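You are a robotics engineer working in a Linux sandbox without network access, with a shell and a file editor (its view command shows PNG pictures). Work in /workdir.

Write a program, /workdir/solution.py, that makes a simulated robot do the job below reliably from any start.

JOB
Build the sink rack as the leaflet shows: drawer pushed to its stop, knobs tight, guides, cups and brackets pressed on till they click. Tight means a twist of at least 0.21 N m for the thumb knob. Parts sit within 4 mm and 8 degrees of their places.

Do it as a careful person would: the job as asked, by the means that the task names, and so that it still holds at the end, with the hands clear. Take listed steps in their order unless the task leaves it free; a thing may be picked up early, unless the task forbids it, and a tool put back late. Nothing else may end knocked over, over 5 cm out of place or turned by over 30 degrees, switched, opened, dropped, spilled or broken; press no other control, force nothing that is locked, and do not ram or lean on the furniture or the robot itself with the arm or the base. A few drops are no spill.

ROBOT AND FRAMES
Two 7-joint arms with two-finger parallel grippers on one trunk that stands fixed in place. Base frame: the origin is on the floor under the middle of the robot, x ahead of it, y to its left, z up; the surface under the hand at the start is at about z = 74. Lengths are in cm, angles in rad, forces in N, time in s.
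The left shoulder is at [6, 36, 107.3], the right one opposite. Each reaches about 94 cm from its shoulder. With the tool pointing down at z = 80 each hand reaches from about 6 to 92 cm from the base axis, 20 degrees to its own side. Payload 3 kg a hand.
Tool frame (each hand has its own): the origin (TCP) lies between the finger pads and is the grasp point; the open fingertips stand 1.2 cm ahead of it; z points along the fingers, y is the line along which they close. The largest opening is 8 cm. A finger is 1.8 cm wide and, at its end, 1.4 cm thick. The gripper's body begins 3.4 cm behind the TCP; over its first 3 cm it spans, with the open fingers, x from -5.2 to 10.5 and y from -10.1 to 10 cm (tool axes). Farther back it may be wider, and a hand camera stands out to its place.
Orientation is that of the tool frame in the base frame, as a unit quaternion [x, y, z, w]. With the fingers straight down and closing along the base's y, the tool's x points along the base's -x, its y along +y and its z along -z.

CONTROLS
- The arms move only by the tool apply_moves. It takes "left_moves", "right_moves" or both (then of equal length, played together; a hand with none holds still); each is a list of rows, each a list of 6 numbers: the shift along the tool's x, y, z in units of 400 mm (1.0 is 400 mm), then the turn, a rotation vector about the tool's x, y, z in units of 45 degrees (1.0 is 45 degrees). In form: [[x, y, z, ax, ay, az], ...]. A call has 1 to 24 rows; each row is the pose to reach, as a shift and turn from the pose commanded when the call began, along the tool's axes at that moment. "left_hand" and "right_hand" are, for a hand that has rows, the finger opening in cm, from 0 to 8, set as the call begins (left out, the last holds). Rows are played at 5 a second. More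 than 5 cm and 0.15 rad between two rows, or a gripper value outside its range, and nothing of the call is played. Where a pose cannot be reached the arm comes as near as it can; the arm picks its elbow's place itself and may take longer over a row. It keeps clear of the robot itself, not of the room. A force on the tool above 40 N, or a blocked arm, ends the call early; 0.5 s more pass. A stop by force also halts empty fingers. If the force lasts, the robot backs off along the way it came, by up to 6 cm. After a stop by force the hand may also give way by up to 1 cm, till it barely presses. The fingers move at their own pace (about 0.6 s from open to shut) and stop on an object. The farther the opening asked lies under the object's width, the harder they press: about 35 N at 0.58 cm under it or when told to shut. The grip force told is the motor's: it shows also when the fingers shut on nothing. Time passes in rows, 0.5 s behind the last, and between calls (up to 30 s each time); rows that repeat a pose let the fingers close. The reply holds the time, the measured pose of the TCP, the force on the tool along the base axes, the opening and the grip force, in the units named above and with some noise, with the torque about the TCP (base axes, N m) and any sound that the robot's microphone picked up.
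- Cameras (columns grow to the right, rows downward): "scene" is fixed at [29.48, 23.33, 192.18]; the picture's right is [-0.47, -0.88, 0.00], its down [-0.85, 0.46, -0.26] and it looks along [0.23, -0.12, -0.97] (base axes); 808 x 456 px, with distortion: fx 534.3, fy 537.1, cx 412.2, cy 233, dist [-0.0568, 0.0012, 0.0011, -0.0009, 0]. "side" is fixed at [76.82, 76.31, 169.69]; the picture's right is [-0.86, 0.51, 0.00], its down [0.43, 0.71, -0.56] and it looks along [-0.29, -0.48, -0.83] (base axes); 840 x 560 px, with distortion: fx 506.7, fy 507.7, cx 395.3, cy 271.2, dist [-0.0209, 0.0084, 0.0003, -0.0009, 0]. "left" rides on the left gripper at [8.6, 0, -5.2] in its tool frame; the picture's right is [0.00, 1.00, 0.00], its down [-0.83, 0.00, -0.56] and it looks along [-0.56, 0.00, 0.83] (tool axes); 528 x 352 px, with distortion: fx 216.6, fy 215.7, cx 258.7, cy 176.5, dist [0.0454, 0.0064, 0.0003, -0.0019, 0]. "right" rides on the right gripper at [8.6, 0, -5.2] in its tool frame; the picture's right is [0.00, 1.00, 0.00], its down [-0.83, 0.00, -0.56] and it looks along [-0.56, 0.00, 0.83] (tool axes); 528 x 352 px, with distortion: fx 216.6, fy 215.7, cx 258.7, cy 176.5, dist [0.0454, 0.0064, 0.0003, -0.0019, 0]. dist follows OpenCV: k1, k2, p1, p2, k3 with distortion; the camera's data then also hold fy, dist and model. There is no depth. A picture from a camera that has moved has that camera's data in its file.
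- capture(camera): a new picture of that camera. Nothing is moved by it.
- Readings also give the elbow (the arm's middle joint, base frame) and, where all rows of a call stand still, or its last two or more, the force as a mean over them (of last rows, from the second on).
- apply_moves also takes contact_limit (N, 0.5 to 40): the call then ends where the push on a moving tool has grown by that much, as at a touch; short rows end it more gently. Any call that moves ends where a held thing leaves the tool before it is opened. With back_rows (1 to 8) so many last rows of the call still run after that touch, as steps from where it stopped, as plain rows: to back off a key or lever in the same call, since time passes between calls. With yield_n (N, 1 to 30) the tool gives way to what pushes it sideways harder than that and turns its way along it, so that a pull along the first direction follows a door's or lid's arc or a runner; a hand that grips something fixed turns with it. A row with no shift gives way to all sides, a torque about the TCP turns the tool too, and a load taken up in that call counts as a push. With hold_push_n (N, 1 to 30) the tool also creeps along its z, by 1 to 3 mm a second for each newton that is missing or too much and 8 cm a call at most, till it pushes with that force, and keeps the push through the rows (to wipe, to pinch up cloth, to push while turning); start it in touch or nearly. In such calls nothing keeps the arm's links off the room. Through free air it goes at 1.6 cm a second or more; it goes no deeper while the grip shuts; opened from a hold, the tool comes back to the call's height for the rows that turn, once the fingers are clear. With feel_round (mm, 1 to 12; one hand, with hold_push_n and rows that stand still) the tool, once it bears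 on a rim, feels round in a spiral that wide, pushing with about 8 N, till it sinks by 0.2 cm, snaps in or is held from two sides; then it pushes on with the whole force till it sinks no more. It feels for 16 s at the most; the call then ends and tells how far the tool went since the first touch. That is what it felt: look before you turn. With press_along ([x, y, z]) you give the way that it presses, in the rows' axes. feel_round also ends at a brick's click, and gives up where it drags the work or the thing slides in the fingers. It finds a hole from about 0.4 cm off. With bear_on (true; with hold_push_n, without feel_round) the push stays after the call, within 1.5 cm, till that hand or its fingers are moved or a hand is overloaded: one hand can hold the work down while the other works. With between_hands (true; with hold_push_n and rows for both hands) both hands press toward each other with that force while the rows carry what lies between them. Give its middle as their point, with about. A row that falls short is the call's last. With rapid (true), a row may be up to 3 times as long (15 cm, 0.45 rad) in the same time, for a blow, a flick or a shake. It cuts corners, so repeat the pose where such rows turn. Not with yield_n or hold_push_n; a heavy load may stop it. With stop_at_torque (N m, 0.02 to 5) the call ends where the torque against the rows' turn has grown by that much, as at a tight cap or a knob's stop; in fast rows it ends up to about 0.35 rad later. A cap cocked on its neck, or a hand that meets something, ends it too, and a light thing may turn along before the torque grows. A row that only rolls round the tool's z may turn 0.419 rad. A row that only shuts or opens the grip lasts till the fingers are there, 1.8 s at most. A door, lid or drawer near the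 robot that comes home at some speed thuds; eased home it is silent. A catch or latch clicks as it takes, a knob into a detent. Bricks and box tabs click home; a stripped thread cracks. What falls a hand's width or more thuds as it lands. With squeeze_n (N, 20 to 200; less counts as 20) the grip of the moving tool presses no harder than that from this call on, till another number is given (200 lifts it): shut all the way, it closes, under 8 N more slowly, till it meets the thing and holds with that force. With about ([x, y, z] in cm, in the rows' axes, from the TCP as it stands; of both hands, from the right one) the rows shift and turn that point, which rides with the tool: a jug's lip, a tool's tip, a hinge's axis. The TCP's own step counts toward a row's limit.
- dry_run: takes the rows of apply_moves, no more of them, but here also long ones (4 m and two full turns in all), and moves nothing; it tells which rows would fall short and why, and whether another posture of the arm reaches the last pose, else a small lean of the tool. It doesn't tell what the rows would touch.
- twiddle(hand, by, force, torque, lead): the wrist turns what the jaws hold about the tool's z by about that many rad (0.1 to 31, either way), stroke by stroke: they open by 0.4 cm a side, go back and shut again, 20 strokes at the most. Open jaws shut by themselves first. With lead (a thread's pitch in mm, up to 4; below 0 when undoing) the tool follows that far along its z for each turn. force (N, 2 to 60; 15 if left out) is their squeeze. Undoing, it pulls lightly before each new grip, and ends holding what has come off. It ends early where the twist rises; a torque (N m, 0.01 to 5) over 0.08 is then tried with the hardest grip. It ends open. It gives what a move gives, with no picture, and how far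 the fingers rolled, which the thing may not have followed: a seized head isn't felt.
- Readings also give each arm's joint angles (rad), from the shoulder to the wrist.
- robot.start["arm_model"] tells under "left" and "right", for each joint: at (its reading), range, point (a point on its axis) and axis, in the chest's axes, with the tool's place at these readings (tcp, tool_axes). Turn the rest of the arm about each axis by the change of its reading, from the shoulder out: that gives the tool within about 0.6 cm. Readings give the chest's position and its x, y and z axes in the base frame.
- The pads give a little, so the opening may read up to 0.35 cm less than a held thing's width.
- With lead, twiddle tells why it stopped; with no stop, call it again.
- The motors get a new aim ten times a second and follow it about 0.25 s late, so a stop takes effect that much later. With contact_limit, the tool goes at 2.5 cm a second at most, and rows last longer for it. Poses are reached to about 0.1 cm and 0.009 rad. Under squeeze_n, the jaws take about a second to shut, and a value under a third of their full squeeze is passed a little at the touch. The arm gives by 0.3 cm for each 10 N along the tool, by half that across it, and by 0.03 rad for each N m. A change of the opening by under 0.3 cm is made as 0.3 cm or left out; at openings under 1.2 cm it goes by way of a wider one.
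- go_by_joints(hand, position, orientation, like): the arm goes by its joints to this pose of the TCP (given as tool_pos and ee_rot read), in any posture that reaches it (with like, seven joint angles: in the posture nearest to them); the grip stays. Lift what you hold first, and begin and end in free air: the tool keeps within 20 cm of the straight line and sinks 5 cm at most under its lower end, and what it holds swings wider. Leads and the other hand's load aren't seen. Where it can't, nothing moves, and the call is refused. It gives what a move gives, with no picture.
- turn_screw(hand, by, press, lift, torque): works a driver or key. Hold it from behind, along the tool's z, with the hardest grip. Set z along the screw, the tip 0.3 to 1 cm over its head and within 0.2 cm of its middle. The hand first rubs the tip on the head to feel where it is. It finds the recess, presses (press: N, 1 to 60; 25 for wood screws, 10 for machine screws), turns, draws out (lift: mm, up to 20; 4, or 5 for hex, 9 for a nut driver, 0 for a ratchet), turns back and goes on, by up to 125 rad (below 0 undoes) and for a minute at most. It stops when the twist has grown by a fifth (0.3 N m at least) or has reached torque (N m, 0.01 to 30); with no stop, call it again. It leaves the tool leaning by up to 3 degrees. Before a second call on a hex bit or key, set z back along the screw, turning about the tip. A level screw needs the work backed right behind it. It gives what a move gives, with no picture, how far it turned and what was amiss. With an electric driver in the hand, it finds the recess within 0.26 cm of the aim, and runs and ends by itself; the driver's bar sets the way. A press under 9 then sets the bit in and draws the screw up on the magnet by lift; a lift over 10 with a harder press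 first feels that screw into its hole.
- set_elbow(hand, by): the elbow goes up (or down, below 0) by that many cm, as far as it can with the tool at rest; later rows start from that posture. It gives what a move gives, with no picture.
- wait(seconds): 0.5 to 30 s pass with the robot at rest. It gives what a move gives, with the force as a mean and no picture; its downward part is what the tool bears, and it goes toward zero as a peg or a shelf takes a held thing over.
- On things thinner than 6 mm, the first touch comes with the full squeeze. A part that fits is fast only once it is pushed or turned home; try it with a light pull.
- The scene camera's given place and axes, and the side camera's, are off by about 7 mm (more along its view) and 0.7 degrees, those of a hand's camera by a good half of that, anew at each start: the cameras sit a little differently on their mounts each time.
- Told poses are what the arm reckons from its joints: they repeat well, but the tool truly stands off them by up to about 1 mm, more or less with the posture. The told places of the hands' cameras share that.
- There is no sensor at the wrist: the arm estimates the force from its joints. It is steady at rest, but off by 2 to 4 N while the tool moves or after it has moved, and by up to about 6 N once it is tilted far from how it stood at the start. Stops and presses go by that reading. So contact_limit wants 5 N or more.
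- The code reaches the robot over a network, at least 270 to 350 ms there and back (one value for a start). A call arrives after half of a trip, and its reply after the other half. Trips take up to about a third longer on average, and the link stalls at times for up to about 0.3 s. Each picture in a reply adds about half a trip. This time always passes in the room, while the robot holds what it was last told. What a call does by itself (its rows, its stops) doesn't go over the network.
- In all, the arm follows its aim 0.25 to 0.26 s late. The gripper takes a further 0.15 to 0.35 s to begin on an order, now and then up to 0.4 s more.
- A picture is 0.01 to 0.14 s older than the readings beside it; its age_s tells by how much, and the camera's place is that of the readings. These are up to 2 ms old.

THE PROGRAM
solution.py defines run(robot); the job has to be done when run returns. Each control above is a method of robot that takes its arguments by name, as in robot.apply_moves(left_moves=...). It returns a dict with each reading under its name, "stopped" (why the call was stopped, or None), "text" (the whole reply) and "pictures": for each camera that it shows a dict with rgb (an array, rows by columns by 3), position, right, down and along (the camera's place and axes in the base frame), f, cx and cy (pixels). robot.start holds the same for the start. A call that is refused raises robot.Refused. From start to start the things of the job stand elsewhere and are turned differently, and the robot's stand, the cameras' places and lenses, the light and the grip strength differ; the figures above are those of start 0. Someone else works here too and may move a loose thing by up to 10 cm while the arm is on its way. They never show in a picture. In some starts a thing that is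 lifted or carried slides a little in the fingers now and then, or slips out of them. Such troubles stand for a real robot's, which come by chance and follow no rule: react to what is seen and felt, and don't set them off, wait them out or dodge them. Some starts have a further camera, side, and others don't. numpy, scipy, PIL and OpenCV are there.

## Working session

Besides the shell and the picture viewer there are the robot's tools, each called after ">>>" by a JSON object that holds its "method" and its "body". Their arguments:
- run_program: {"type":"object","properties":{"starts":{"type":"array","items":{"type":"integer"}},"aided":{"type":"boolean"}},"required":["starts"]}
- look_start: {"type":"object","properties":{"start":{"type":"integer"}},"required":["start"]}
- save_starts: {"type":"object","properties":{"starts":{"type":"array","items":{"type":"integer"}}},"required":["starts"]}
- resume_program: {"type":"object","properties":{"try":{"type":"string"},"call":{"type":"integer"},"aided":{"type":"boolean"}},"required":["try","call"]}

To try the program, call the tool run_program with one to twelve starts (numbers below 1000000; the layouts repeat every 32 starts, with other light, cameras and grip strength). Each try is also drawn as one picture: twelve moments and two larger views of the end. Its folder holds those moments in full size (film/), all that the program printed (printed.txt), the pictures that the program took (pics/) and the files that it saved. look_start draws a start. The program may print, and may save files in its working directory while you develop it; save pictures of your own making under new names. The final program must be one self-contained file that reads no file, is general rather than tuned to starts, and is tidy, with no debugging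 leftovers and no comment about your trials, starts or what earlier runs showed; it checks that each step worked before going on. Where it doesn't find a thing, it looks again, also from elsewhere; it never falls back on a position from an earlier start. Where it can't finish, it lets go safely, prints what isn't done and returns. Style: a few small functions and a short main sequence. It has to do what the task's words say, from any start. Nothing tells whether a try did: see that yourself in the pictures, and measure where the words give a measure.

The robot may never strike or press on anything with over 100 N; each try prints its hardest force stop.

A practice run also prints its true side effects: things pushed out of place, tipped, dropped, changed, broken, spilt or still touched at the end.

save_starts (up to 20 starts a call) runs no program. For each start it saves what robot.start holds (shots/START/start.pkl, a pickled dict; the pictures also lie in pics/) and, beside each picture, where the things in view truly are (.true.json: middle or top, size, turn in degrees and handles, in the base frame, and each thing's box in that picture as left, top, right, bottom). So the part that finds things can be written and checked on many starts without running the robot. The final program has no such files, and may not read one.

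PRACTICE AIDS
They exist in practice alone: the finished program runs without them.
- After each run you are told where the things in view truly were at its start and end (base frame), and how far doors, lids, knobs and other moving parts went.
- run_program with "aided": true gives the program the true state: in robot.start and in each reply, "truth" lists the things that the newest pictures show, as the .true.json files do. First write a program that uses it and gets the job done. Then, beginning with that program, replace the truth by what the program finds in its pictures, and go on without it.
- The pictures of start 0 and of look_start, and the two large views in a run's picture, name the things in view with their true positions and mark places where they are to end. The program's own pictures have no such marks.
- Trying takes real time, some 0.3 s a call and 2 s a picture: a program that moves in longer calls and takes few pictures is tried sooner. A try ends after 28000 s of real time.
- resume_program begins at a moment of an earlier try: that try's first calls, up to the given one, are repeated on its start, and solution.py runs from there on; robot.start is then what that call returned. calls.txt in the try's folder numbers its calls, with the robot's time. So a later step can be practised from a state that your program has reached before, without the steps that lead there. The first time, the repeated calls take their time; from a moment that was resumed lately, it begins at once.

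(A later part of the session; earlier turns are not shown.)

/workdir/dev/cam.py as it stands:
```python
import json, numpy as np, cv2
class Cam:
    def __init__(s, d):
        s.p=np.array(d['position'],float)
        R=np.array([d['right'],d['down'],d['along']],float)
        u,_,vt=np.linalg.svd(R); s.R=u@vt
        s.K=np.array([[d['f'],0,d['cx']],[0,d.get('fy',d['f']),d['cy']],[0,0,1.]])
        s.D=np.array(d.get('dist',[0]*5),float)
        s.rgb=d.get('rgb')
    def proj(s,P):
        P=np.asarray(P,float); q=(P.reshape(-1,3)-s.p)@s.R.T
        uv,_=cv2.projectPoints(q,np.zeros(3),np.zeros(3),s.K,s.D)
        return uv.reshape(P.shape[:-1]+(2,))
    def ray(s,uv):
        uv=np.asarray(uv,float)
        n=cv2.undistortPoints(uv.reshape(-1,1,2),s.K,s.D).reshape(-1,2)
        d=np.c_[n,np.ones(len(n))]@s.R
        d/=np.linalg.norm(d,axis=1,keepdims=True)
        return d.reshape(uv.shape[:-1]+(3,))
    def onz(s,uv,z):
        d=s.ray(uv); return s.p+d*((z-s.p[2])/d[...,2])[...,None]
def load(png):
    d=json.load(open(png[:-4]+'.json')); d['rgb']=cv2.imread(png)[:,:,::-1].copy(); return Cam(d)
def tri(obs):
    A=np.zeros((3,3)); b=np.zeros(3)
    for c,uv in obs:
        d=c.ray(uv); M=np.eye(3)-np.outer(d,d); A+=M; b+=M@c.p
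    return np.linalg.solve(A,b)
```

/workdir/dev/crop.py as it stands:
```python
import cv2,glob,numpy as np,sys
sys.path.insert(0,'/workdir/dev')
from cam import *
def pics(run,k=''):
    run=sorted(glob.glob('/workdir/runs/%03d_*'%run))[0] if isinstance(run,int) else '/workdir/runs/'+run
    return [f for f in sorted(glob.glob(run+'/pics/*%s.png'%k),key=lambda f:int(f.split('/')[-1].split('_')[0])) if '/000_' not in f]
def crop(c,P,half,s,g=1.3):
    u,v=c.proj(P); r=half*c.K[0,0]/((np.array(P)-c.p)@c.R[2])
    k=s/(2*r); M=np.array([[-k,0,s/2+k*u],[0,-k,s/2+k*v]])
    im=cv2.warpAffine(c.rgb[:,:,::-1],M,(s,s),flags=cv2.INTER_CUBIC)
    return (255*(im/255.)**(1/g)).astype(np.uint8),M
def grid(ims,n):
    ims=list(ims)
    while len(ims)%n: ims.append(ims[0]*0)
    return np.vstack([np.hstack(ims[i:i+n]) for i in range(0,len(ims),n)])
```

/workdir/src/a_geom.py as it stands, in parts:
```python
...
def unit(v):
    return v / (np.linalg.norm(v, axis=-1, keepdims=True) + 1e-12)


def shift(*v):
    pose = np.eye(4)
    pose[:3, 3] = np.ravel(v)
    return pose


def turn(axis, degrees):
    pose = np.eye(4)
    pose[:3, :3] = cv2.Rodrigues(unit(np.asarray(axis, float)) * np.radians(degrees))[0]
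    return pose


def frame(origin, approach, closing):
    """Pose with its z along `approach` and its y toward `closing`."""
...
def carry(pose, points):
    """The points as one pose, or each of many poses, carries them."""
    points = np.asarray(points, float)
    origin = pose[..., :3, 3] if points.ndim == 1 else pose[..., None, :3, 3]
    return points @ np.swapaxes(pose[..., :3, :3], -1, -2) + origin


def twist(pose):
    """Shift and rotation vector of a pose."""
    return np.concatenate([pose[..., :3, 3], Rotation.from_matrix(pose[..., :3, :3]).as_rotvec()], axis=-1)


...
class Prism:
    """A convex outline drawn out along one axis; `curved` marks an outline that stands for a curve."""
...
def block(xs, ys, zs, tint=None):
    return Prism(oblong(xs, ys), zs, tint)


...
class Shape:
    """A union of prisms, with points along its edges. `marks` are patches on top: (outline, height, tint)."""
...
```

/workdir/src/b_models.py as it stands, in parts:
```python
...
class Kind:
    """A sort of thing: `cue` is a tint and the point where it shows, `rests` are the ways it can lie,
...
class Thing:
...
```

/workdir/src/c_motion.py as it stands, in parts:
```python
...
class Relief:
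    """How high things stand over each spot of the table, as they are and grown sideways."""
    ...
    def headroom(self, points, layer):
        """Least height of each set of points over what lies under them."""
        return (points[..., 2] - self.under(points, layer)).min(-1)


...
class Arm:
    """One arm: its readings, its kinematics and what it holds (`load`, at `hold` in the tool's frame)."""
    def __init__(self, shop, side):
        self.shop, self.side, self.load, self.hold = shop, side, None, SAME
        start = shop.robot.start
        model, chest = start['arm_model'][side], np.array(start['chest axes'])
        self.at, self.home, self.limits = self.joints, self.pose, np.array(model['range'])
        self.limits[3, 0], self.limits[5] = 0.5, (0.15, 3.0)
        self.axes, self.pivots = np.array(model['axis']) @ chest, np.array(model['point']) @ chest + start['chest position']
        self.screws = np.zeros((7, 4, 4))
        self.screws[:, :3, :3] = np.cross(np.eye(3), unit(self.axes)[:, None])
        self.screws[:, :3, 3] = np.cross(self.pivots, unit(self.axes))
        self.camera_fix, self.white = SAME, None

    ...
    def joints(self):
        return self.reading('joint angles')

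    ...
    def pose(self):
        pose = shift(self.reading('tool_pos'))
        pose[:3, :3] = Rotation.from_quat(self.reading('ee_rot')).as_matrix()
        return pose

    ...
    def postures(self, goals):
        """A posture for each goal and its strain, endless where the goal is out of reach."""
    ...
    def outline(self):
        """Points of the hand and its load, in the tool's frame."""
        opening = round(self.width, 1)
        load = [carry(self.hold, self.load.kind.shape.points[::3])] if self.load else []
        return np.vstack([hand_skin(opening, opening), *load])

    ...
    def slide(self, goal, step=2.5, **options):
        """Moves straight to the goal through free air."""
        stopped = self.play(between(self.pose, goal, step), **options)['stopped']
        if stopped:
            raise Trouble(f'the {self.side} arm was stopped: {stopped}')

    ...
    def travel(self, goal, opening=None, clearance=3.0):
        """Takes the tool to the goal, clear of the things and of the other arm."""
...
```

```bash
cd /workdir; cat > src/d_vision.py <<'E'


# ------------------------------------------------------------------ pictures

MOUNT = frame((8.64, 0, -5.22), (-0.5623, 0, 0.8269), np.array([-0.8269, 0, -0.5623]))


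class View:
    """A picture from a hand's camera, freed of the lens's distortion."""

    def __init__(self, arm, picture):
        self.arm, self.told = arm, frame(picture['position'], picture['along'], np.array(picture['down']))
        self.focal, self.centre = np.array([picture['f'], picture['fy']]), np.array([picture['cx'], picture['cy']])
        self.rgb = picture['rgb']
E
cat > src/e_look.py <<'E'


# ------------------------------------------------------------------ looking

def capture(arm):
    return View(arm, arm.shop.call('capture', camera=arm.side)['pictures'][arm.side])


def vantages(arm, points, distance, slants, relief):
    """Tool poses from which the camera looks at the points, the lines of sight, and the cost of each."""
    middle = points.mean(0)
    cameras = np.array([shift(middle) @ turn(Z, heading) @ turn(X, 180 + slant) @ shift(0, 0, -distance * stretch)
                        for heading in range(0, 360, 30) for slant in slants for stretch in (1, 1.25, 1.55)])
    tools, eyes = cameras @ inv(MOUNT), cameras[:, :3, 3]
    costs = arm.costs(tools, relief)[0] + 2.5 * (np.linalg.norm(eyes - middle, axis=1) / distance - 1)
    costs[relief.headroom(carry(tools, arm.outline()), relief.wide) < 1.5] = np.inf
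    rays = unit(eyes[:, None] - points)
    sights = points[:, None] + rays[:, :, None] * np.arange(1.5, distance, 0.5)[:, None]
    costs += 5 * (relief.headroom(sights, relief.top) < -0.3).mean(1)
    return tools, unit(eyes - middle), costs


def look(arm, points, distance, count, slants=(20, 34, 48)):
    """Pictures of the points from several sides."""
    tools, lines, costs = vantages(arm, np.atleast_2d(points), distance, slants, arm.shop.relief())
    views = []
    while len(views) < count and np.isfinite(costs).any():
        moves = twist(inv(arm.pose) @ tools)
        best = np.argmin(costs + np.linalg.norm(moves[:, 3:], axis=1) * 0.4)
        try:
            arm.travel(tools[best], None if arm.load else WIDEST)
            views.append(capture(arm))
        except Trouble as trouble:
            print(trouble)
        costs += 6 * np.maximum(0, 1 - np.linalg.norm(lines - lines[best], axis=1) / 0.85)
        costs[best] = np.inf
    return views


class Shop:
    """The robot, its arms and what is known of the things on the table."""

    def __init__(self, robot):
        self.robot, self.readings, self.things = robot, dict(robot.start), []
        self.arms = [Arm(self, 'left'), Arm(self, 'right')]

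    def call(self, name, **arguments):
        reply = getattr(self.robot, name)(**arguments)
        self.readings.update(reply)
        return reply

    def relief(self, *left_out):
        return Relief([thing for thing in self.things if thing not in left_out])
E
cat > dev/build.py <<'E'
import glob,sys
parts=[open(f).read() for f in sorted(glob.glob('/workdir/src/[a-z]_*.py'))]
for f in sys.argv[1:]: parts.append('\n\n'+open(f).read())
open('/workdir/solution.py','w').write(''.join(parts))
compile(''.join(parts),'s','exec'); print(''.join(parts).count('\n'),'lines')
E
cat > dev/m_survey.py <<'E'
UNSEEN = Kind('unseen', Shape([block((25,100),(-70,80),(0,15)), Prism([(70,15),(85,28),(110,28),(110,15)][::1], (-35,50), axis=1) if 0 else block((76,110),(-35,50),(0,26))],pitch=99), None, [SAME])
def run(robot):
    import os
    start=int(os.getcwd().split('start')[-1])
    shop=Shop(robot); shop.things=[Thing(UNSEEN,shift(0,0,TABLE))]
    L,R=shop.arms
    if start==1:
        for k in range(3):
            R.slide(shift(5*(-1)**k,4,-1)@R.pose@turn(Z,20*(-1)**k),4)
            for j in range(4):
                a=R.pose; v=capture(R); print((twist(inv(MOUNT)@inv(a)@v.told)*[1,1,1,57,57,57]).round(2),a[:3,3],v.told[:3,3]); shop.call('wait',seconds=0.5)
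    for arm,spots in ((R,[(72,-42),(46,-42),(46,-16),(72,-16),(72,10),(46,10)]),(L,[(72,60),(46,60),(46,36),(72,36),(72,10)])):
        for x,y in spots:
            look(arm,np.array([x,y,TABLE]),36,1,(10,20,34))
            if start==0:
                q,c=arm.postures(arm.pose[None]); print(arm.pose[:3,3].round(0),arm.pose[:3,2].round(2),arm.joints.round(2),q[0].round(2),shop.readings['clock'])
    print(shop.readings['clock'])
E
sed -i 's/self.limits\[3, 0\], self.limits\[5\] = 0.5, (0.15, 3.0)/self.limits[3, 0], self.limits[5] = 0.5, (-0.1, 3.0)/' src/c_motion.py
python dev/build.py dev/m_survey.py
```

```text
788 lines
```

>>> {"method": "run_program", "body": {"starts": [0,1,5,8,10,11,13,16,17,21,26,31]}}

```text
start 0: the program ran to its end; ended at 50 s after 24 calls; force stops 0; side effects: none; picture: runs/011_start0/film.png
truly, at the start (base frame, cm): rack base middle [57.7, 16.5, 75.9], turned -87.0 degrees; rack drawer middle [62.7, -9.0, 77.4], turned -90.0 degrees; rack post middle [50.3, 57.6, 81.4], turned -90.0 degrees; rack post middle [50.3, 51.2, 81.4], turned -90.0 degrees; rack post middle [50.3, 44.8, 81.4], turned -90.0 degrees; rack post middle [50.3, 38.4, 81.4], turned -90.0 degrees; rack shelf middle [62.3, 48.0, 76.0], turned -90.0 degrees; rag rod middle [42.2, -13.0, 75.7], turned -90.0 degrees; drawer guide middle [63.2, -34.2, 74.5], turned 34.0 degrees; drawer guide middle [38.5, -31.9, 74.5], turned 21.0 degrees; thumb knob middle [62.3, 65.5, 75.4], turned 144.0 degrees; thumb knob middle [46.0, 59.4, 75.9], turned -95.0 degrees; thumb knob middle [42.9, 54.7, 75.8], turned -156.0 degrees; thumb knob middle [38.7, 38.6, 75.8], turned 159.0 degrees; brush cup middle [73.3, 8.1, 76.4], turned -6.0 degrees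; rail bracket middle [49.1, -3.5, 75.2], turned -130.0 degrees
truly, at the end (base frame, cm): rack base middle [57.7, 16.5, 75.9], turned -87.0 degrees; rack drawer middle [62.7, -9.0, 77.4], turned -90.0 degrees; rack post middle [50.3, 57.6, 81.4], turned -90.0 degrees; rack post middle [50.3, 51.2, 81.4], turned -90.0 degrees; rack post middle [50.3, 44.8, 81.4], turned -90.0 degrees; rack post middle [50.3, 38.4, 81.4], turned -90.0 degrees; rack shelf middle [62.3, 48.0, 76.0], turned -90.0 degrees; rag rod middle [42.2, -13.0, 75.7], turned -90.0 degrees; drawer guide middle [63.2, -34.2, 74.5], turned 34.0 degrees; drawer guide middle [38.5, -31.9, 74.5], turned 21.0 degrees; thumb knob middle [62.3, 65.5, 75.4], turned 144.0 degrees; thumb knob middle [46.0, 59.4, 75.9], turned -95.0 degrees; thumb knob middle [42.9, 54.7, 75.8], turned -156.0 degrees; thumb knob middle [38.7, 38.6, 75.8], turned 159.0 degrees; brush cup middle [73.3, 8.1, 76.4], turned -6.0 degrees; rail bracket middle [49.1, -3.5, 75.2], turned -130.0 degrees
[ 72. -51. 100.] [-0.    0.7  -0.72] [-0.3   0.67 -0.15  1.34  0.78  1.56  0.94] [-0.47  0.67  0.08  1.36  0.65  1.5   0.99] 4.3
[ 46. -51. 100.] [ 0.    0.7  -0.71] [-0.34  0.   -0.27  2.31  0.62  1.39  0.67] [-0.57 -0.   -0.05  2.31  0.62  1.39  0.66] 8.0
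[ 46. -25. 100.] [-0.    0.69 -0.72] [-0.04 -0.24  0.05  2.62  0.97  1.03  0.95] [ 0.06 -0.24 -0.05  2.62  0.95  1.01  0.96] 11.3
[ 72. -26. 109.] [-0.    0.69 -0.72] [-0.07  0.37  0.02  1.62  0.8   1.3   1.24] [-0.1   0.38  0.07  1.62  0.78  1.29  1.25] 14.9
[ 72.  -0. 109.] [ 0.    0.7  -0.71] [0.24 0.51 0.16 1.47 0.78 1.   1.55] [0.26 0.51 0.13 1.47 0.79 1.01 1.55] 18.7
[ 46.   1. 100.] [-0.    0.7  -0.71] [ 0.33 -0.    0.33  2.39  1.26  0.62  1.21] [ 0.61 -0.    0.05  2.39  1.26  0.62  1.21] 22.5
[ 68.  68. 100.] [ 0.35 -0.61 -0.72] [-0.45  0.61 -0.27  1.48  0.94  1.38  1.06] [-0.71  0.59  0.07  1.5   0.77  1.28  1.12] 27.1
[ 42.  67. 100.] [ 0.35 -0.6  -0.72] [-0.54  0.08 -0.44  2.22  0.74  1.33  0.75] [-0.9   0.07 -0.07  2.23  0.71  1.32  0.76] 30.1
[ 46.  45. 100.] [-0.   -0.69 -0.72] [-0.29 -0.09 -0.2   2.42  0.67  1.31  0.74] [-0.44 -0.09 -0.05  2.42  0.68  1.32  0.73] 32.9
[65. 47. 98.] [ 0.41 -0.71 -0.58] [-0.27  0.3  -0.15  2.04  1.2   1.11  0.94] [-0.46  0.3   0.05  2.05  1.15  1.07  0.95] 35.5
[ 64.   6. 100.] [ 0.61  0.35 -0.71] [ 1.59  0.6  -1.11  2.03 -0.37  0.51 -1.66] [ 0.63  0.32 -0.04  1.96 -1.06  0.8  -1.27] 49.4
49.4

start 1: the program ran to its end; ended at 76 s after 51 calls; force stops 0; side effects: none; picture: runs/011_start1/film.png
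truly, at the start (base frame, cm): rack base middle [55.1, 2.6, 75.9], turned -95.0 degrees; rack drawer middle [57.7, -24.0, 77.4], turned -90.0 degrees; rack post middle [45.3, 42.6, 81.4], turned -90.0 degrees; rack post middle [45.3, 36.2, 81.4], turned -90.0 degrees; rack post middle [45.3, 29.8, 81.4], turned -90.0 degrees; rack post middle [45.3, 23.4, 81.4], turned -90.0 degrees; rack shelf middle [57.3, 33.0, 76.0], turned -90.0 degrees; rag rod middle [44.6, -36.0, 75.4], turned -88.0 degrees; drawer guide middle [70.0, -32.7, 74.5], turned -35.0 degrees; drawer guide middle [70.9, -23.0, 74.5], turned 157.0 degrees; thumb knob middle [31.5, 30.9, 75.4], turned 179.0 degrees; thumb knob middle [41.6, 55.9, 75.4], turned 79.0 degrees; thumb knob middle [42.3, 41.9, 75.8], turned -30.0 degrees; thumb knob middle [36.4, 4.2, 75.4], turned -33.0 degrees; brush cup middle [38.8, -9.7, 76.4], turned 150.0 degrees; rail bracket middle [51.6, -43.4, 74.8], turned 147.0 degrees
truly, at the end (base frame, cm): rack base middle [55.1, 2.6, 75.9], turned -95.0 degrees; rack drawer middle [57.7, -24.0, 77.4], turned -90.0 degrees; rack post middle [45.3, 42.6, 81.4], turned -90.0 degrees; rack post middle [45.3, 36.2, 81.4], turned -90.0 degrees; rack post middle [45.3, 29.8, 81.4], turned -90.0 degrees; rack post middle [45.3, 23.4, 81.4], turned -90.0 degrees; rack shelf middle [57.3, 33.0, 76.0], turned -90.0 degrees; rag rod middle [44.6, -36.0, 75.4], turned -88.0 degrees; drawer guide middle [70.0, -32.7, 74.5], turned -35.0 degrees; drawer guide middle [70.9, -23.0, 74.5], turned 157.0 degrees; thumb knob middle [31.5, 30.9, 75.4], turned 179.0 degrees; thumb knob middle [41.6, 55.9, 75.4], turned 79.0 degrees; thumb knob middle [42.3, 41.9, 75.8], turned -30.0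 degrees; thumb knob middle [36.4, 4.2, 75.4], turned -33.0 degrees; brush cup middle [38.8, -9.7, 76.4], turned 150.0 degrees; rail bracket middle [51.6, -43.4, 74.8], turned 147.0 degrees
[-0.05 -0.09 -0.07 -0.04  0.16  0.05] [ 63.78 -21.66  97.94] [ 55.56 -18.71 103.2 ]
[-0.03 -0.06 -0.05  0.04  0.08 -0.05] [ 63.74 -21.68  97.95] [ 55.55 -18.73 103.2 ]
[-0.03 -0.06 -0.05  0.04  0.08 -0.05] [ 63.74 -21.68  97.95] [ 55.55 -18.73 103.2 ]
[-0.03 -0.06 -0.05  0.04  0.08 -0.05] [ 63.74 -21.68  97.95] [ 55.55 -18.73 103.2 ]
[ 0.06  0.   -0.09  0.1  -0.01  0.21] [ 58.72 -17.72  96.88] [ 50.01 -17.68 102.14]
[ 0.03 -0.06 -0.06  0.01  0.    0.01] [ 58.76 -17.73  96.91] [ 50.02 -17.69 102.13]
[ 0.03 -0.06 -0.06  0.01  0.    0.01] [ 58.76 -17.73  96.91] [ 50.02 -17.69 102.13]
[ 0.03 -0.06 -0.06  0.01  0.    0.01] [ 58.76 -17.73  96.91] [ 50.02 -17.69 102.13]
[-0.05 -0.12 -0.01 -0.07  0.25 -0.08] [ 63.76 -13.67  95.92] [ 55.55 -10.71 101.11]
[-0.01 -0.08 -0.03 -0.    0.06  0.02] [ 63.75 -13.68  95.89] [ 55.55 -10.73 101.11]
[-0.01 -0.08 -0.03 -0.    0.06  0.02] [ 63.75 -13.68  95.89] [ 55.55 -10.73 101.11]
[-0.01 -0.08 -0.03 -0.    0.06  0.02] [ 63.75 -13.68  95.89] [ 55.55 -10.73 101.11]
75.8

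start 5: the program ran to its end; ended at 51 s after 25 calls; force stops 0; side effects: none; picture: runs/011_start5/film.png
truly, at the start (base frame, cm): rack base middle [70.7, -4.1, 75.9], turned -83.0 degrees; rack drawer middle [77.7, -29.0, 77.4], turned -90.0 degrees; rack post middle [63.0, 35.7, 81.4], turned -90.0 degrees; rack post middle [62.9, 29.3, 81.4], turned -90.0 degrees; rack post middle [62.9, 22.9, 81.4], turned -90.0 degrees; rack post middle [62.9, 16.5, 81.4], turned -90.0 degrees; rack shelf middle [74.9, 26.1, 76.0], turned -90.0 degrees; rag rod middle [60.5, -39.4, 75.5], turned 65.0 degrees; drawer guide middle [81.2, -45.5, 75.8], turned -90.0 degrees; drawer guide middle [51.9, -37.5, 74.5], turned 179.0 degrees; thumb knob middle [71.3, 45.8, 75.4], turned 84.0 degrees; thumb knob middle [53.0, 28.4, 75.9], turned -25.0 degrees; thumb knob middle [59.8, 41.5, 75.4], turned 88.0 degrees; thumb knob middle [53.6, -2.7, 75.4], turned 152.0 degrees; brush cup middle [53.9, -12.8, 76.4], turned 29.0 degrees; rail bracket middle [52.6, -46.1, 74.8], turned -88.0 degrees
truly, at the end (base frame, cm): rack base middle [70.7, -4.1, 75.9], turned -83.0 degrees; rack drawer middle [77.7, -29.0, 77.4], turned -90.0 degrees; rack post middle [63.0, 35.7, 81.4], turned -90.0 degrees; rack post middle [62.9, 29.3, 81.4], turned -90.0 degrees; rack post middle [62.9, 22.9, 81.4], turned -90.0 degrees; rack post middle [62.9, 16.5, 81.4], turned -90.0 degrees; rack shelf middle [74.9, 26.1, 76.0], turned -90.0 degrees; rag rod middle [60.5, -39.4, 75.5], turned 65.0 degrees; drawer guide middle [81.2, -45.5, 75.8], turned -90.0 degrees; drawer guide middle [51.9, -37.5, 74.5], turned 179.0 degrees; thumb knob middle [71.3, 45.8, 75.4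], turned 84.0 degrees; thumb knob middle [53.0, 28.4, 75.9], turned -25.0 degrees; thumb knob middle [59.8, 41.5, 75.4], turned 88.0 degrees; thumb knob middle [53.6, -2.7, 75.4], turned 152.0 degrees; brush cup middle [53.9, -12.8, 76.4], turned 29.0 degrees; rail bracket middle [52.6, -46.1, 74.8], turned -88.0 degrees
50.2

start 8: the program ran to its end; ended at 50 s after 24 calls; force stops 0; side effects: none; picture: runs/011_start8/film.png
truly, at the start (base frame, cm): rack base middle [69.7, 12.2, 75.9], turned -91.0 degrees; rack drawer middle [72.7, -14.0, 77.4], turned -90.0 degrees; rack post middle [60.3, 52.6, 81.4], turned -90.0 degrees; rack post middle [60.3, 46.2, 81.4], turned -90.0 degrees; rack post middle [60.3, 39.8, 81.4], turned -90.0 degrees; rack post middle [60.3, 33.4, 81.4], turned -90.0 degrees; rack shelf middle [72.3, 43.0, 76.0], turned -90.0 degrees; rag rod middle [50.3, -32.9, 75.5], turned 83.0 degrees; drawer guide middle [79.9, -31.5, 75.7], turned -163.0 degrees; drawer guide middle [86.6, -37.8, 74.5], turned 12.0 degrees; thumb knob middle [47.8, 34.3, 75.6], turned -141.0 degrees; thumb knob middle [50.5, 44.6, 75.9], turned -37.0 degrees; thumb knob middle [73.9, 61.3, 75.4], turned 106.0 degrees; thumb knob middle [54.3, 9.9, 75.4], turned -179.0 degrees; brush cup middle [55.7, -0.2, 76.4], turned -90.0 degrees; rail bracket middle [47.9, -2.6, 74.8], turned -147.0 degrees
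truly, at the end (base frame, cm): rack base middle [69.7, 12.2, 75.9], turned -91.0 degrees; rack drawer middle [72.7, -14.0, 77.4], turned -90.0 degrees; rack post middle [60.3, 52.6, 81.4], turned -90.0 degrees; rack post middle [60.3, 46.2, 81.4], turned -90.0 degrees; rack post middle [60.3, 39.8, 81.4], turned -90.0 degrees; rack post middle [60.3, 33.4, 81.4], turned -90.0 degrees; rack shelf middle [72.3, 43.0, 76.0], turned -90.0 degrees; rag rod middle [50.3, -32.9, 75.5], turned 83.0 degrees; drawer guide middle [79.9, -31.5, 75.7], turned -163.0 degrees; drawer guide middle [86.6, -37.8, 74.5], turned 12.0 degrees; thumb knob middle [47.8, 34.3, 75.6], turned -141.0 degrees; thumb knob middle [50.5, 44.6, 75.9], turned -37.0 degrees; thumb knob middle [73.9, 61.3, 75.4], turned 106.0 degrees; thumb knob middle [54.3, 9.9, 75.4], turned -179.0 degrees; brush cup middle [55.7, -0.2, 76.4], turned -90.0 degrees; rail bracket middle [47.9, -2.6, 74.8], turned -147.0 degrees
49.0

start 10: the program ran to its end; ended at 50 s after 24 calls; force stops 0; side effects: none; picture: runs/011_start10/film.png
truly, at the start (base frame, cm): rack base middle [58.3, 13.7, 75.9], turned -88.0 degrees; rack drawer middle [60.2, -13.1, 77.4], turned -5.0 degrees; rack post middle [50.3, 52.6, 81.4], turned -90.0 degrees; rack post middle [50.3, 46.2, 81.4], turned -90.0 degrees; rack post middle [50.3, 39.8, 81.4], turned -90.0 degrees; rack post middle [50.3, 33.4, 81.4], turned -90.0 degrees; rack shelf middle [62.3, 43.0, 76.0], turned -90.0 degrees; rag rod middle [37.1, -27.2, 74.7], turned -83.0 degrees; drawer guide middle [61.7, -41.3, 74.5], turned -93.0 degrees; drawer guide middle [40.6, 0.6, 74.5], turned 101.0 degrees; thumb knob middle [45.5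, 52.1, 75.8], turned 176.0 degrees; thumb knob middle [61.9, 59.9, 75.3], turned -35.0 degrees; thumb knob middle [73.0, 24.2, 75.4], turned -90.0 degrees; thumb knob middle [45.1, 17.0, 75.4], turned 137.0 degrees; brush cup middle [48.4, -8.6, 77.9], turned -90.0 degrees; rail bracket middle [51.4, -43.2, 74.8], turned -40.0 degrees
truly, at the end (base frame, cm): rack base middle [58.3, 13.7, 75.9], turned -88.0 degrees; rack drawer middle [60.2, -13.1, 77.4], turned -5.0 degrees; rack post middle [50.3, 52.6, 81.4], turned -90.0 degrees; rack post middle [50.3, 46.2, 81.4], turned -90.0 degrees; rack post middle [50.3, 39.8, 81.4], turned -90.0 degrees; rack post middle [50.3, 33.4, 81.4], turned -90.0 degrees; rack shelf middle [62.3, 43.0, 76.0], turned -90.0 degrees; rag rod middle [37.1, -27.2, 74.7], turned -83.0 degrees; drawer guide middle [61.7, -41.3, 74.5], turned -93.0 degrees; drawer guide middle [40.6, 0.6, 74.5], turned 101.0 degrees; thumb knob middle [45.5, 52.1, 75.8], turned 176.0 degrees; thumb knob middle [61.9, 59.9, 75.3], turned -35.0 degrees; thumb knob middle [73.0, 24.2, 75.4], turned -90.0 degrees; thumb knob middle [45.1, 17.0, 75.4], turned 137.0 degrees; brush cup middle [48.4, -8.6, 77.9], turned -90.0 degrees; rail bracket middle [51.4, -43.2, 74.8], turned -40.0 degrees
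49.3

start 11: the program ran to its end; ended at 51 s after 24 calls; force stops 0; side effects: none; picture: runs/011_start11/film.png
truly, at the start (base frame, cm): rack base middle [65.7, 5.2, 75.9], turned -87.0 degrees; rack drawer middle [67.7, -19.0, 77.4], turned -90.0 degrees; rack post middle [55.3, 47.6, 81.4], turned -90.0 degrees; rack post middle [55.3, 41.2, 81.4], turned -90.0 degrees; rack post middle [55.3, 34.8, 81.4], turned -90.0 degrees; rack post middle [55.3, 28.4, 81.4], turned -90.0 degrees; rack shelf middle [67.3, 38.0, 76.0], turned -90.0 degrees; rag rod middle [41.2, -17.8, 74.7], turned 89.0 degrees; drawer guide middle [42.6, -33.3, 75.2], turned 180.0 degrees; drawer guide middle [81.1, -37.7, 74.5], turned -26.0 degrees; thumb knob middle [47.6, 56.4, 75.4], turned -81.0 degrees; thumb knob middle [53.1, 60.0, 75.4], turned 126.0 degrees; thumb knob middle [42.0, 50.5, 75.4], turned -174.0 degrees; thumb knob middle [54.3, 3.8, 75.4], turned -9.0 degrees; brush cup middle [56.2, -12.5, 77.1], turned -89.0 degrees; rail bracket middle [51.5, -3.8, 74.8], turned 136.0 degrees
truly, at the end (base frame, cm): rack base middle [65.7, 5.2, 75.9], turned -87.0 degrees; rack drawer middle [67.7, -19.0, 77.4], turned -90.0 degrees; rack post middle [55.3, 47.6, 81.4], turned -90.0 degrees; rack post middle [55.3, 41.2, 81.4], turned -90.0 degrees; rack post middle [55.3, 34.8, 81.4], turned -90.0 degrees; rack post middle [55.3, 28.4, 81.4], turned -90.0 degrees; rack shelf middle [67.3, 38.0, 76.0], turned -90.0 degrees; rag rod middle [41.2, -17.8, 74.7], turned 89.0 degrees; drawer guide middle [42.6, -33.3, 75.2], turned 180.0 degrees; drawer guide middle [81.1, -37.7, 74.5], turned -26.0 degrees; thumb knob middle [47.6,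 56.4, 75.4], turned -81.0 degrees; thumb knob middle [53.1, 60.0, 75.4], turned 126.0 degrees; thumb knob middle [42.0, 50.5, 75.4], turned -174.0 degrees; thumb knob middle [54.3, 3.8, 75.4], turned -9.0 degrees; brush cup middle [56.2, -12.5, 77.1], turned -89.0 degrees; rail bracket middle [51.5, -3.8, 74.8], turned 136.0 degrees
49.8

start 13: the program ran to its end; ended at 49 s after 24 calls; force stops 0; side effects: none; picture: runs/011_start13/film.png
truly, at the start (base frame, cm): rack base middle [58.3, 5.4, 75.9], turned -88.0 degrees; rack drawer middle [62.7, -19.0, 77.4], turned -90.0 degrees; rack post middle [51.8, 47.6, 81.4], turned -88.0 degrees; rack post middle [52.0, 41.2, 81.4], turned -88.0 degrees; rack post middle [52.2, 34.8, 81.4], turned -88.0 degrees; rack post middle [52.4, 28.4, 81.4], turned -88.0 degrees; rack shelf middle [64.1, 38.3, 76.0], turned -88.0 degrees; rag rod middle [50.2, -41.3, 74.7], turned 165.0 degrees; drawer guide middle [49.8, -10.9, 75.8], turned -75.0 degrees; drawer guide middle [42.8, -32.0, 74.9], turned -34.0 degrees; thumb knob middle [42.0, 47.0, 75.9], turned 16.0 degrees; thumb knob middle [37.5, 39.7, 75.4], turned 155.0 degrees; thumb knob middle [48.0, 52.2, 75.7], turned 124.0 degrees; thumb knob middle [40.9, 8.9, 75.4], turned -134.0 degrees; brush cup middle [69.3, -41.9, 76.4], turned -113.0 degrees; rail bracket middle [42.3, -10.8, 75.6], turned -90.0 degrees
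truly, at the end (base frame, cm): rack base middle [58.3, 5.4, 75.9], turned -88.0 degrees; rack drawer middle [62.7, -19.0, 77.4], turned -90.0 degrees; rack post middle [51.8, 47.6, 81.4], turned -88.0 degrees; rack post middle [52.0, 41.2, 81.4], turned -88.0 degrees; rack post middle [52.2, 34.8, 81.4], turned -88.0 degrees; rack post middle [52.4, 28.4, 81.4], turned -88.0 degrees; rack shelf middle [64.1, 38.3, 76.0], turned -88.0 degrees; rag rod middle [50.2, -41.3, 74.7], turned 165.0 degrees; drawer guide middle [49.8, -10.9, 75.8], turned -75.0 degrees; drawer guide middle [42.8, -32.0, 74.9], turned -34.0 degrees; thumb knob middle [42.0, 47.0, 75.9], turned 16.0 degrees; thumb knob middle [37.5, 39.7, 75.4], turned 155.0 degrees; thumb knob middle [48.0, 52.2, 75.7], turned 124.0 degrees; thumb knob middle [40.9, 8.9, 75.4], turned -134.0 degrees; brush cup middle [69.3, -41.9, 76.4], turned -113.0 degrees; rail bracket middle [42.3, -10.8, 75.6], turned -90.0 degrees
48.1

start 16: the program ran to its end; ended at 46 s after 24 calls; force stops 0; side effects: none; picture: runs/011_start16/film.png
truly, at the start (base frame, cm): rack base middle [76.2, 10.7, 75.9], turned -95.0 degrees; rack drawer middle [77.7, -14.0, 77.4], turned -90.0 degrees; rack post middle [66.6, 52.6, 81.4], turned -87.0 degrees; rack post middle [66.9, 46.2, 81.4], turned -87.0 degrees; rack post middle [67.2, 39.8, 81.4], turned -87.0 degrees; rack post middle [67.5, 33.4, 81.4], turned -87.0 degrees; rack shelf middle [79.0, 43.6, 76.0], turned -87.0 degrees; rag rod middle [52.3, -27.9, 74.7], turned -97.0 degrees; drawer guide middle [91.2, -20.4, 74.5], turned -24.0 degrees; drawer guide middle [89.3, -9.1, 74.5], turned -1.0 degrees; thumb knob middle [60.9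, 48.5, 75.8], turned 17.0 degrees; thumb knob middle [61.5, 64.6, 75.4], turned 138.0 degrees; thumb knob middle [50.2, 43.8, 75.1], turned 122.0 degrees; thumb knob middle [55.0, 18.0, 75.4], turned -99.0 degrees; brush cup middle [63.4, -8.6, 77.9], turned -90.0 degrees; rail bracket middle [64.5, -37.1, 74.8], turned -117.0 degrees
truly, at the end (base frame, cm): rack base middle [76.2, 10.7, 75.9], turned -95.0 degrees; rack drawer middle [77.7, -14.0, 77.4], turned -90.0 degrees; rack post middle [66.6, 52.6, 81.4], turned -87.0 degrees; rack post middle [66.9, 46.2, 81.4], turned -87.0 degrees; rack post middle [67.2, 39.8, 81.4], turned -87.0 degrees; rack post middle [67.5, 33.4, 81.4], turned -87.0 degrees; rack shelf middle [79.0, 43.6, 76.0], turned -87.0 degrees; rag rod middle [52.3, -27.9, 74.7], turned -97.0 degrees; drawer guide middle [91.2, -20.4, 74.5], turned -24.0 degrees; drawer guide middle [89.3, -9.1, 74.5], turned -1.0 degrees; thumb knob middle [60.9, 48.5, 75.8], turned 17.0 degrees; thumb knob middle [61.5, 64.6, 75.4], turned 138.0 degrees; thumb knob middle [50.2, 43.8, 75.1], turned 122.0 degrees; thumb knob middle [55.0, 18.0, 75.4], turned -99.0 degrees; brush cup middle [63.4, -8.6, 77.9], turned -90.0 degrees; rail bracket middle [64.5, -37.1, 74.8], turned -117.0 degrees
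45.6

start 17: the program ran to its end; ended at 46 s after 24 calls; force stops 0; side effects: none; picture: runs/011_start17/film.png
truly, at the start (base frame, cm): rack base middle [68.3, 19.3, 75.9], turned -91.0 degrees; rack drawer middle [72.7, -9.0, 77.4], turned -90.0 degrees; rack post middle [60.3, 57.6, 81.4], turned -90.0 degrees; rack post middle [60.3, 51.2, 81.4], turned -90.0 degrees; rack post middle [60.3, 44.8, 81.4], turned -90.0 degrees; rack post middle [60.3, 38.4, 81.4], turned -90.0 degrees; rack shelf middle [72.3, 48.0, 76.0], turned -90.0 degrees; rag rod middle [55.5, -32.5, 74.7], turned 45.0 degrees; drawer guide middle [82.8, -23.2, 74.9], turned 4.0 degrees; drawer guide middle [75.1, -31.7, 74.5], turned 75.0 degrees; thumb knob middle [60.6, 65.6, 75.4], turned -122.0 degrees; thumb knob middle [50.9, 50.7, 75.8], turned -175.0 degrees; thumb knob middle [48.1, 64.0, 75.4], turned 130.0 degrees; thumb knob middle [54.1, 24.9, 75.4], turned -3.0 degrees; brush cup middle [53.9, -3.7, 76.8], turned -13.0 degrees; rail bracket middle [71.8, -21.7, 75.2], turned 111.0 degrees
truly, at the end (base frame, cm): rack base middle [68.3, 19.3, 75.9], turned -91.0 degrees; rack drawer middle [72.7, -9.0, 77.4], turned -90.0 degrees; rack post middle [60.3, 57.6, 81.4], turned -90.0 degrees; rack post middle [60.3, 51.2, 81.4], turned -90.0 degrees; rack post middle [60.3, 44.8, 81.4], turned -90.0 degrees; rack post middle [60.3, 38.4, 81.4], turned -90.0 degrees; rack shelf middle [72.3, 48.0, 76.0], turned -90.0 degrees; rag rod middle [55.5, -32.5, 74.7], turned 45.0 degrees; drawer guide middle [82.8, -23.2, 74.9], turned 4.0 degrees; drawer guide middle [75.1, -31.7, 74.5], turned 75.0 degrees; thumb knob middle [60.6, 65.6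, 75.4], turned -122.0 degrees; thumb knob middle [50.9, 50.7, 75.8], turned -175.0 degrees; thumb knob middle [48.1, 64.0, 75.4], turned 130.0 degrees; thumb knob middle [54.1, 24.9, 75.4], turned -3.0 degrees; brush cup middle [53.9, -3.7, 76.8], turned -13.0 degrees; rail bracket middle [71.8, -21.7, 75.2], turned 111.0 degrees
45.7

start 21: the program ran to its end; ended at 50 s after 25 calls; force stops 0; side effects: none; picture: runs/011_start21/film.png
truly, at the start (base frame, cm): rack base middle [74.6, 9.8, 75.9], turned -89.0 degrees; rack drawer middle [77.7, -14.0, 77.4], turned -90.0 degrees; rack post middle [65.3, 52.6, 81.4], turned -90.0 degrees; rack post middle [65.3, 46.2, 81.4], turned -90.0 degrees; rack post middle [65.3, 39.8, 81.4], turned -90.0 degrees; rack post middle [65.3, 33.4, 81.4], turned -90.0 degrees; rack shelf middle [77.3, 43.0, 76.0], turned -90.0 degrees; rag rod middle [57.2, -18.0, 75.7], turned -90.0 degrees; drawer guide middle [61.7, -38.4, 74.5], turned -24.0 degrees; drawer guide middle [83.2, -38.5, 74.5], turned -123.0 degrees; thumb knob middle [52.0, 41.9, 75.4], turned 150.0 degrees; thumb knob middle [60.3, 66.2, 75.4], turned -104.0 degrees; thumb knob middle [89.2, 25.0, 75.4], turned 90.0 degrees; thumb knob middle [60.1, 22.2, 75.4], turned -106.0 degrees; brush cup middle [89.9, 10.9, 76.4], turned -95.0 degrees; rail bracket middle [74.1, -36.9, 74.8], turned 157.0 degrees
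truly, at the end (base frame, cm): rack base middle [74.6, 9.8, 75.9], turned -89.0 degrees; rack drawer middle [77.7, -14.0, 77.4], turned -90.0 degrees; rack post middle [65.3, 52.6, 81.4], turned -90.0 degrees; rack post middle [65.3, 46.2, 81.4], turned -90.0 degrees; rack post middle [65.3, 39.8, 81.4], turned -90.0 degrees; rack post middle [65.3, 33.4, 81.4], turned -90.0 degrees; rack shelf middle [77.3, 43.0, 76.0], turned -90.0 degrees; rag rod middle [57.2, -18.0, 75.7], turned -90.0 degrees; drawer guide middle [61.7, -38.4, 74.5], turned -24.0 degrees; drawer guide middle [83.2, -38.5, 74.5], turned -123.0 degrees; thumb knob middle [52.0, 41.9, 75.4], turned 150.0 degrees; thumb knob middle [60.3, 66.2, 75.4], turned -104.0 degrees; thumb knob middle [89.2, 25.0, 75.4], turned 90.0 degrees; thumb knob middle [60.1, 22.2, 75.4], turned -106.0 degrees; brush cup middle [89.9, 10.9, 76.4], turned -95.0 degrees; rail bracket middle [74.1, -36.9, 74.8], turned 157.0 degrees
49.5

start 26: the program ran to its end; ended at 47 s after 24 calls; force stops 0; side effects: none; picture: runs/011_start26/film.png
truly, at the start (base frame, cm): rack base middle [70.4, -2.1, 75.9], turned -88.0 degrees; rack drawer middle [72.7, -29.0, 77.4], turned -90.0 degrees; rack post middle [60.3, 37.6, 81.4], turned -90.0 degrees; rack post middle [60.3, 31.2, 81.4], turned -90.0 degrees; rack post middle [60.3, 24.8, 81.4], turned -90.0 degrees; rack post middle [60.3, 18.4, 81.4], turned -90.0 degrees; rack shelf middle [72.3, 28.0, 76.0], turned -90.0 degrees; rag rod middle [58.6, -48.1, 75.4], turned -55.0 degrees; drawer guide middle [48.8, -34.6, 75.6], turned 61.0 degrees; drawer guide middle [79.8, -50.6, 74.5], turned 111.0 degrees; thumb knob middle [65.7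, 49.9, 75.4], turned 151.0 degrees; thumb knob middle [46.1, 30.4, 75.4], turned 164.0 degrees; thumb knob middle [52.1, 30.2, 75.8], turned -154.0 degrees; thumb knob middle [53.2, 8.0, 75.4], turned 19.0 degrees; brush cup middle [58.5, -24.4, 76.8], turned 176.0 degrees; rail bracket middle [69.8, -17.9, 75.4], turned 90.0 degrees
truly, at the end (base frame, cm): rack base middle [70.4, -2.1, 75.9], turned -88.0 degrees; rack drawer middle [72.7, -29.0, 77.4], turned -90.0 degrees; rack post middle [60.3, 37.6, 81.4], turned -90.0 degrees; rack post middle [60.3, 31.2, 81.4], turned -90.0 degrees; rack post middle [60.3, 24.8, 81.4], turned -90.0 degrees; rack post middle [60.3, 18.4, 81.4], turned -90.0 degrees; rack shelf middle [72.3, 28.0, 76.0], turned -90.0 degrees; rag rod middle [58.6, -48.1, 75.4], turned -55.0 degrees; drawer guide middle [48.8, -34.6, 75.6], turned 61.0 degrees; drawer guide middle [79.8, -50.6, 74.5], turned 111.0 degrees; thumb knob middle [65.7, 49.9, 75.4], turned 151.0 degrees; thumb knob middle [46.1, 30.4, 75.4], turned 164.0 degrees; thumb knob middle [52.1, 30.2, 75.8], turned -154.0 degrees; thumb knob middle [53.2, 8.0, 75.4], turned 19.0 degrees; brush cup middle [58.5, -24.4, 76.8], turned 176.0 degrees; rail bracket middle [69.8, -17.9, 75.4], turned 90.0 degrees
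46.7

start 31: the program ran to its end; ended at 53 s after 25 calls; force stops 0; side effects: none; picture: runs/011_start31/film.png
truly, at the start (base frame, cm): rack base middle [62.6, 1.7, 75.9], turned -93.0 degrees; rack drawer middle [64.5, -23.4, 77.4], turned 92.0 degrees; rack post middle [54.4, 41.5, 81.4], turned -94.0 degrees; rack post middle [53.9, 35.2, 81.4], turned -94.0 degrees; rack post middle [53.4, 28.8, 81.4], turned -94.0 degrees; rack post middle [52.9, 22.4, 81.4], turned -94.0 degrees; rack shelf middle [65.6, 31.0, 76.0], turned -94.0 degrees; rag rod middle [46.1, -17.1, 75.6], turned -80.0 degrees; drawer guide middle [76.2, -38.0, 75.7], turned 41.0 degrees; drawer guide middle [41.7, -30.6, 74.5], turned -174.0 degrees; thumb knob middle [48.6, 51.0, 75.4], turned 102.0 degrees; thumb knob middle [45.9, 36.0, 75.8], turned 5.0 degrees; thumb knob middle [46.9, 29.3, 76.3], turned -94.0 degrees; thumb knob middle [43.6, 6.7, 75.4], turned 178.0 degrees; brush cup middle [78.4, 6.4, 76.4], turned -63.0 degrees; rail bracket middle [79.4, -1.5, 74.8], turned 170.0 degrees
truly, at the end (base frame, cm): rack base middle [62.6, 1.7, 75.9], turned -93.0 degrees; rack drawer middle [64.5, -23.4, 77.4], turned 92.0 degrees; rack post middle [54.4, 41.5, 81.4], turned -94.0 degrees; rack post middle [53.9, 35.2, 81.4], turned -94.0 degrees; rack post middle [53.4, 28.8, 81.4], turned -94.0 degrees; rack post middle [52.9, 22.4, 81.4], turned -94.0 degrees; rack shelf middle [65.6, 31.0, 76.0], turned -94.0 degrees; rag rod middle [46.1, -17.1, 75.6], turned -80.0 degrees; drawer guide middle [76.2, -38.0, 75.7], turned 41.0 degrees; drawer guide middle [41.7, -30.6, 74.5], turned -174.0 degrees; thumb knob middle [48.6, 51.0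, 75.4], turned 102.0 degrees; thumb knob middle [45.9, 36.0, 75.8], turned 5.0 degrees; thumb knob middle [46.9, 29.3, 76.3], turned -94.0 degrees; thumb knob middle [43.6, 6.7, 75.4], turned 178.0 degrees; brush cup middle [78.4, 6.4, 76.4], turned -63.0 degrees; rail bracket middle [79.4, -1.5, 74.8], turned 170.0 degrees
52.5
```

```bash
cd /workdir; sed -i 's/turn(X, 180 + slant)/turn(X, 180 - slant)/' src/e_look.py; python - <<'E'
import sys; sys.path.insert(0,'dev')
from crop import *
ims=[]
for s in (0,1,5,8,10,11,13,16,17,21,26,31):
    f=pics(f'011_start{s}')
    for i in (2,8):
        im=cv2.imread(f[i+(len(f)-11)]); im=cv2.resize(im,None,fx=0.8,fy=0.8,interpolation=cv2.INTER_AREA); cv2.putText(im,str(s),(4,14),0,0.5,(0,255,255),1); ims.append(im)
cv2.imwrite('v/a.png',grid(ims,4))
E
```

```text
(no output)
```

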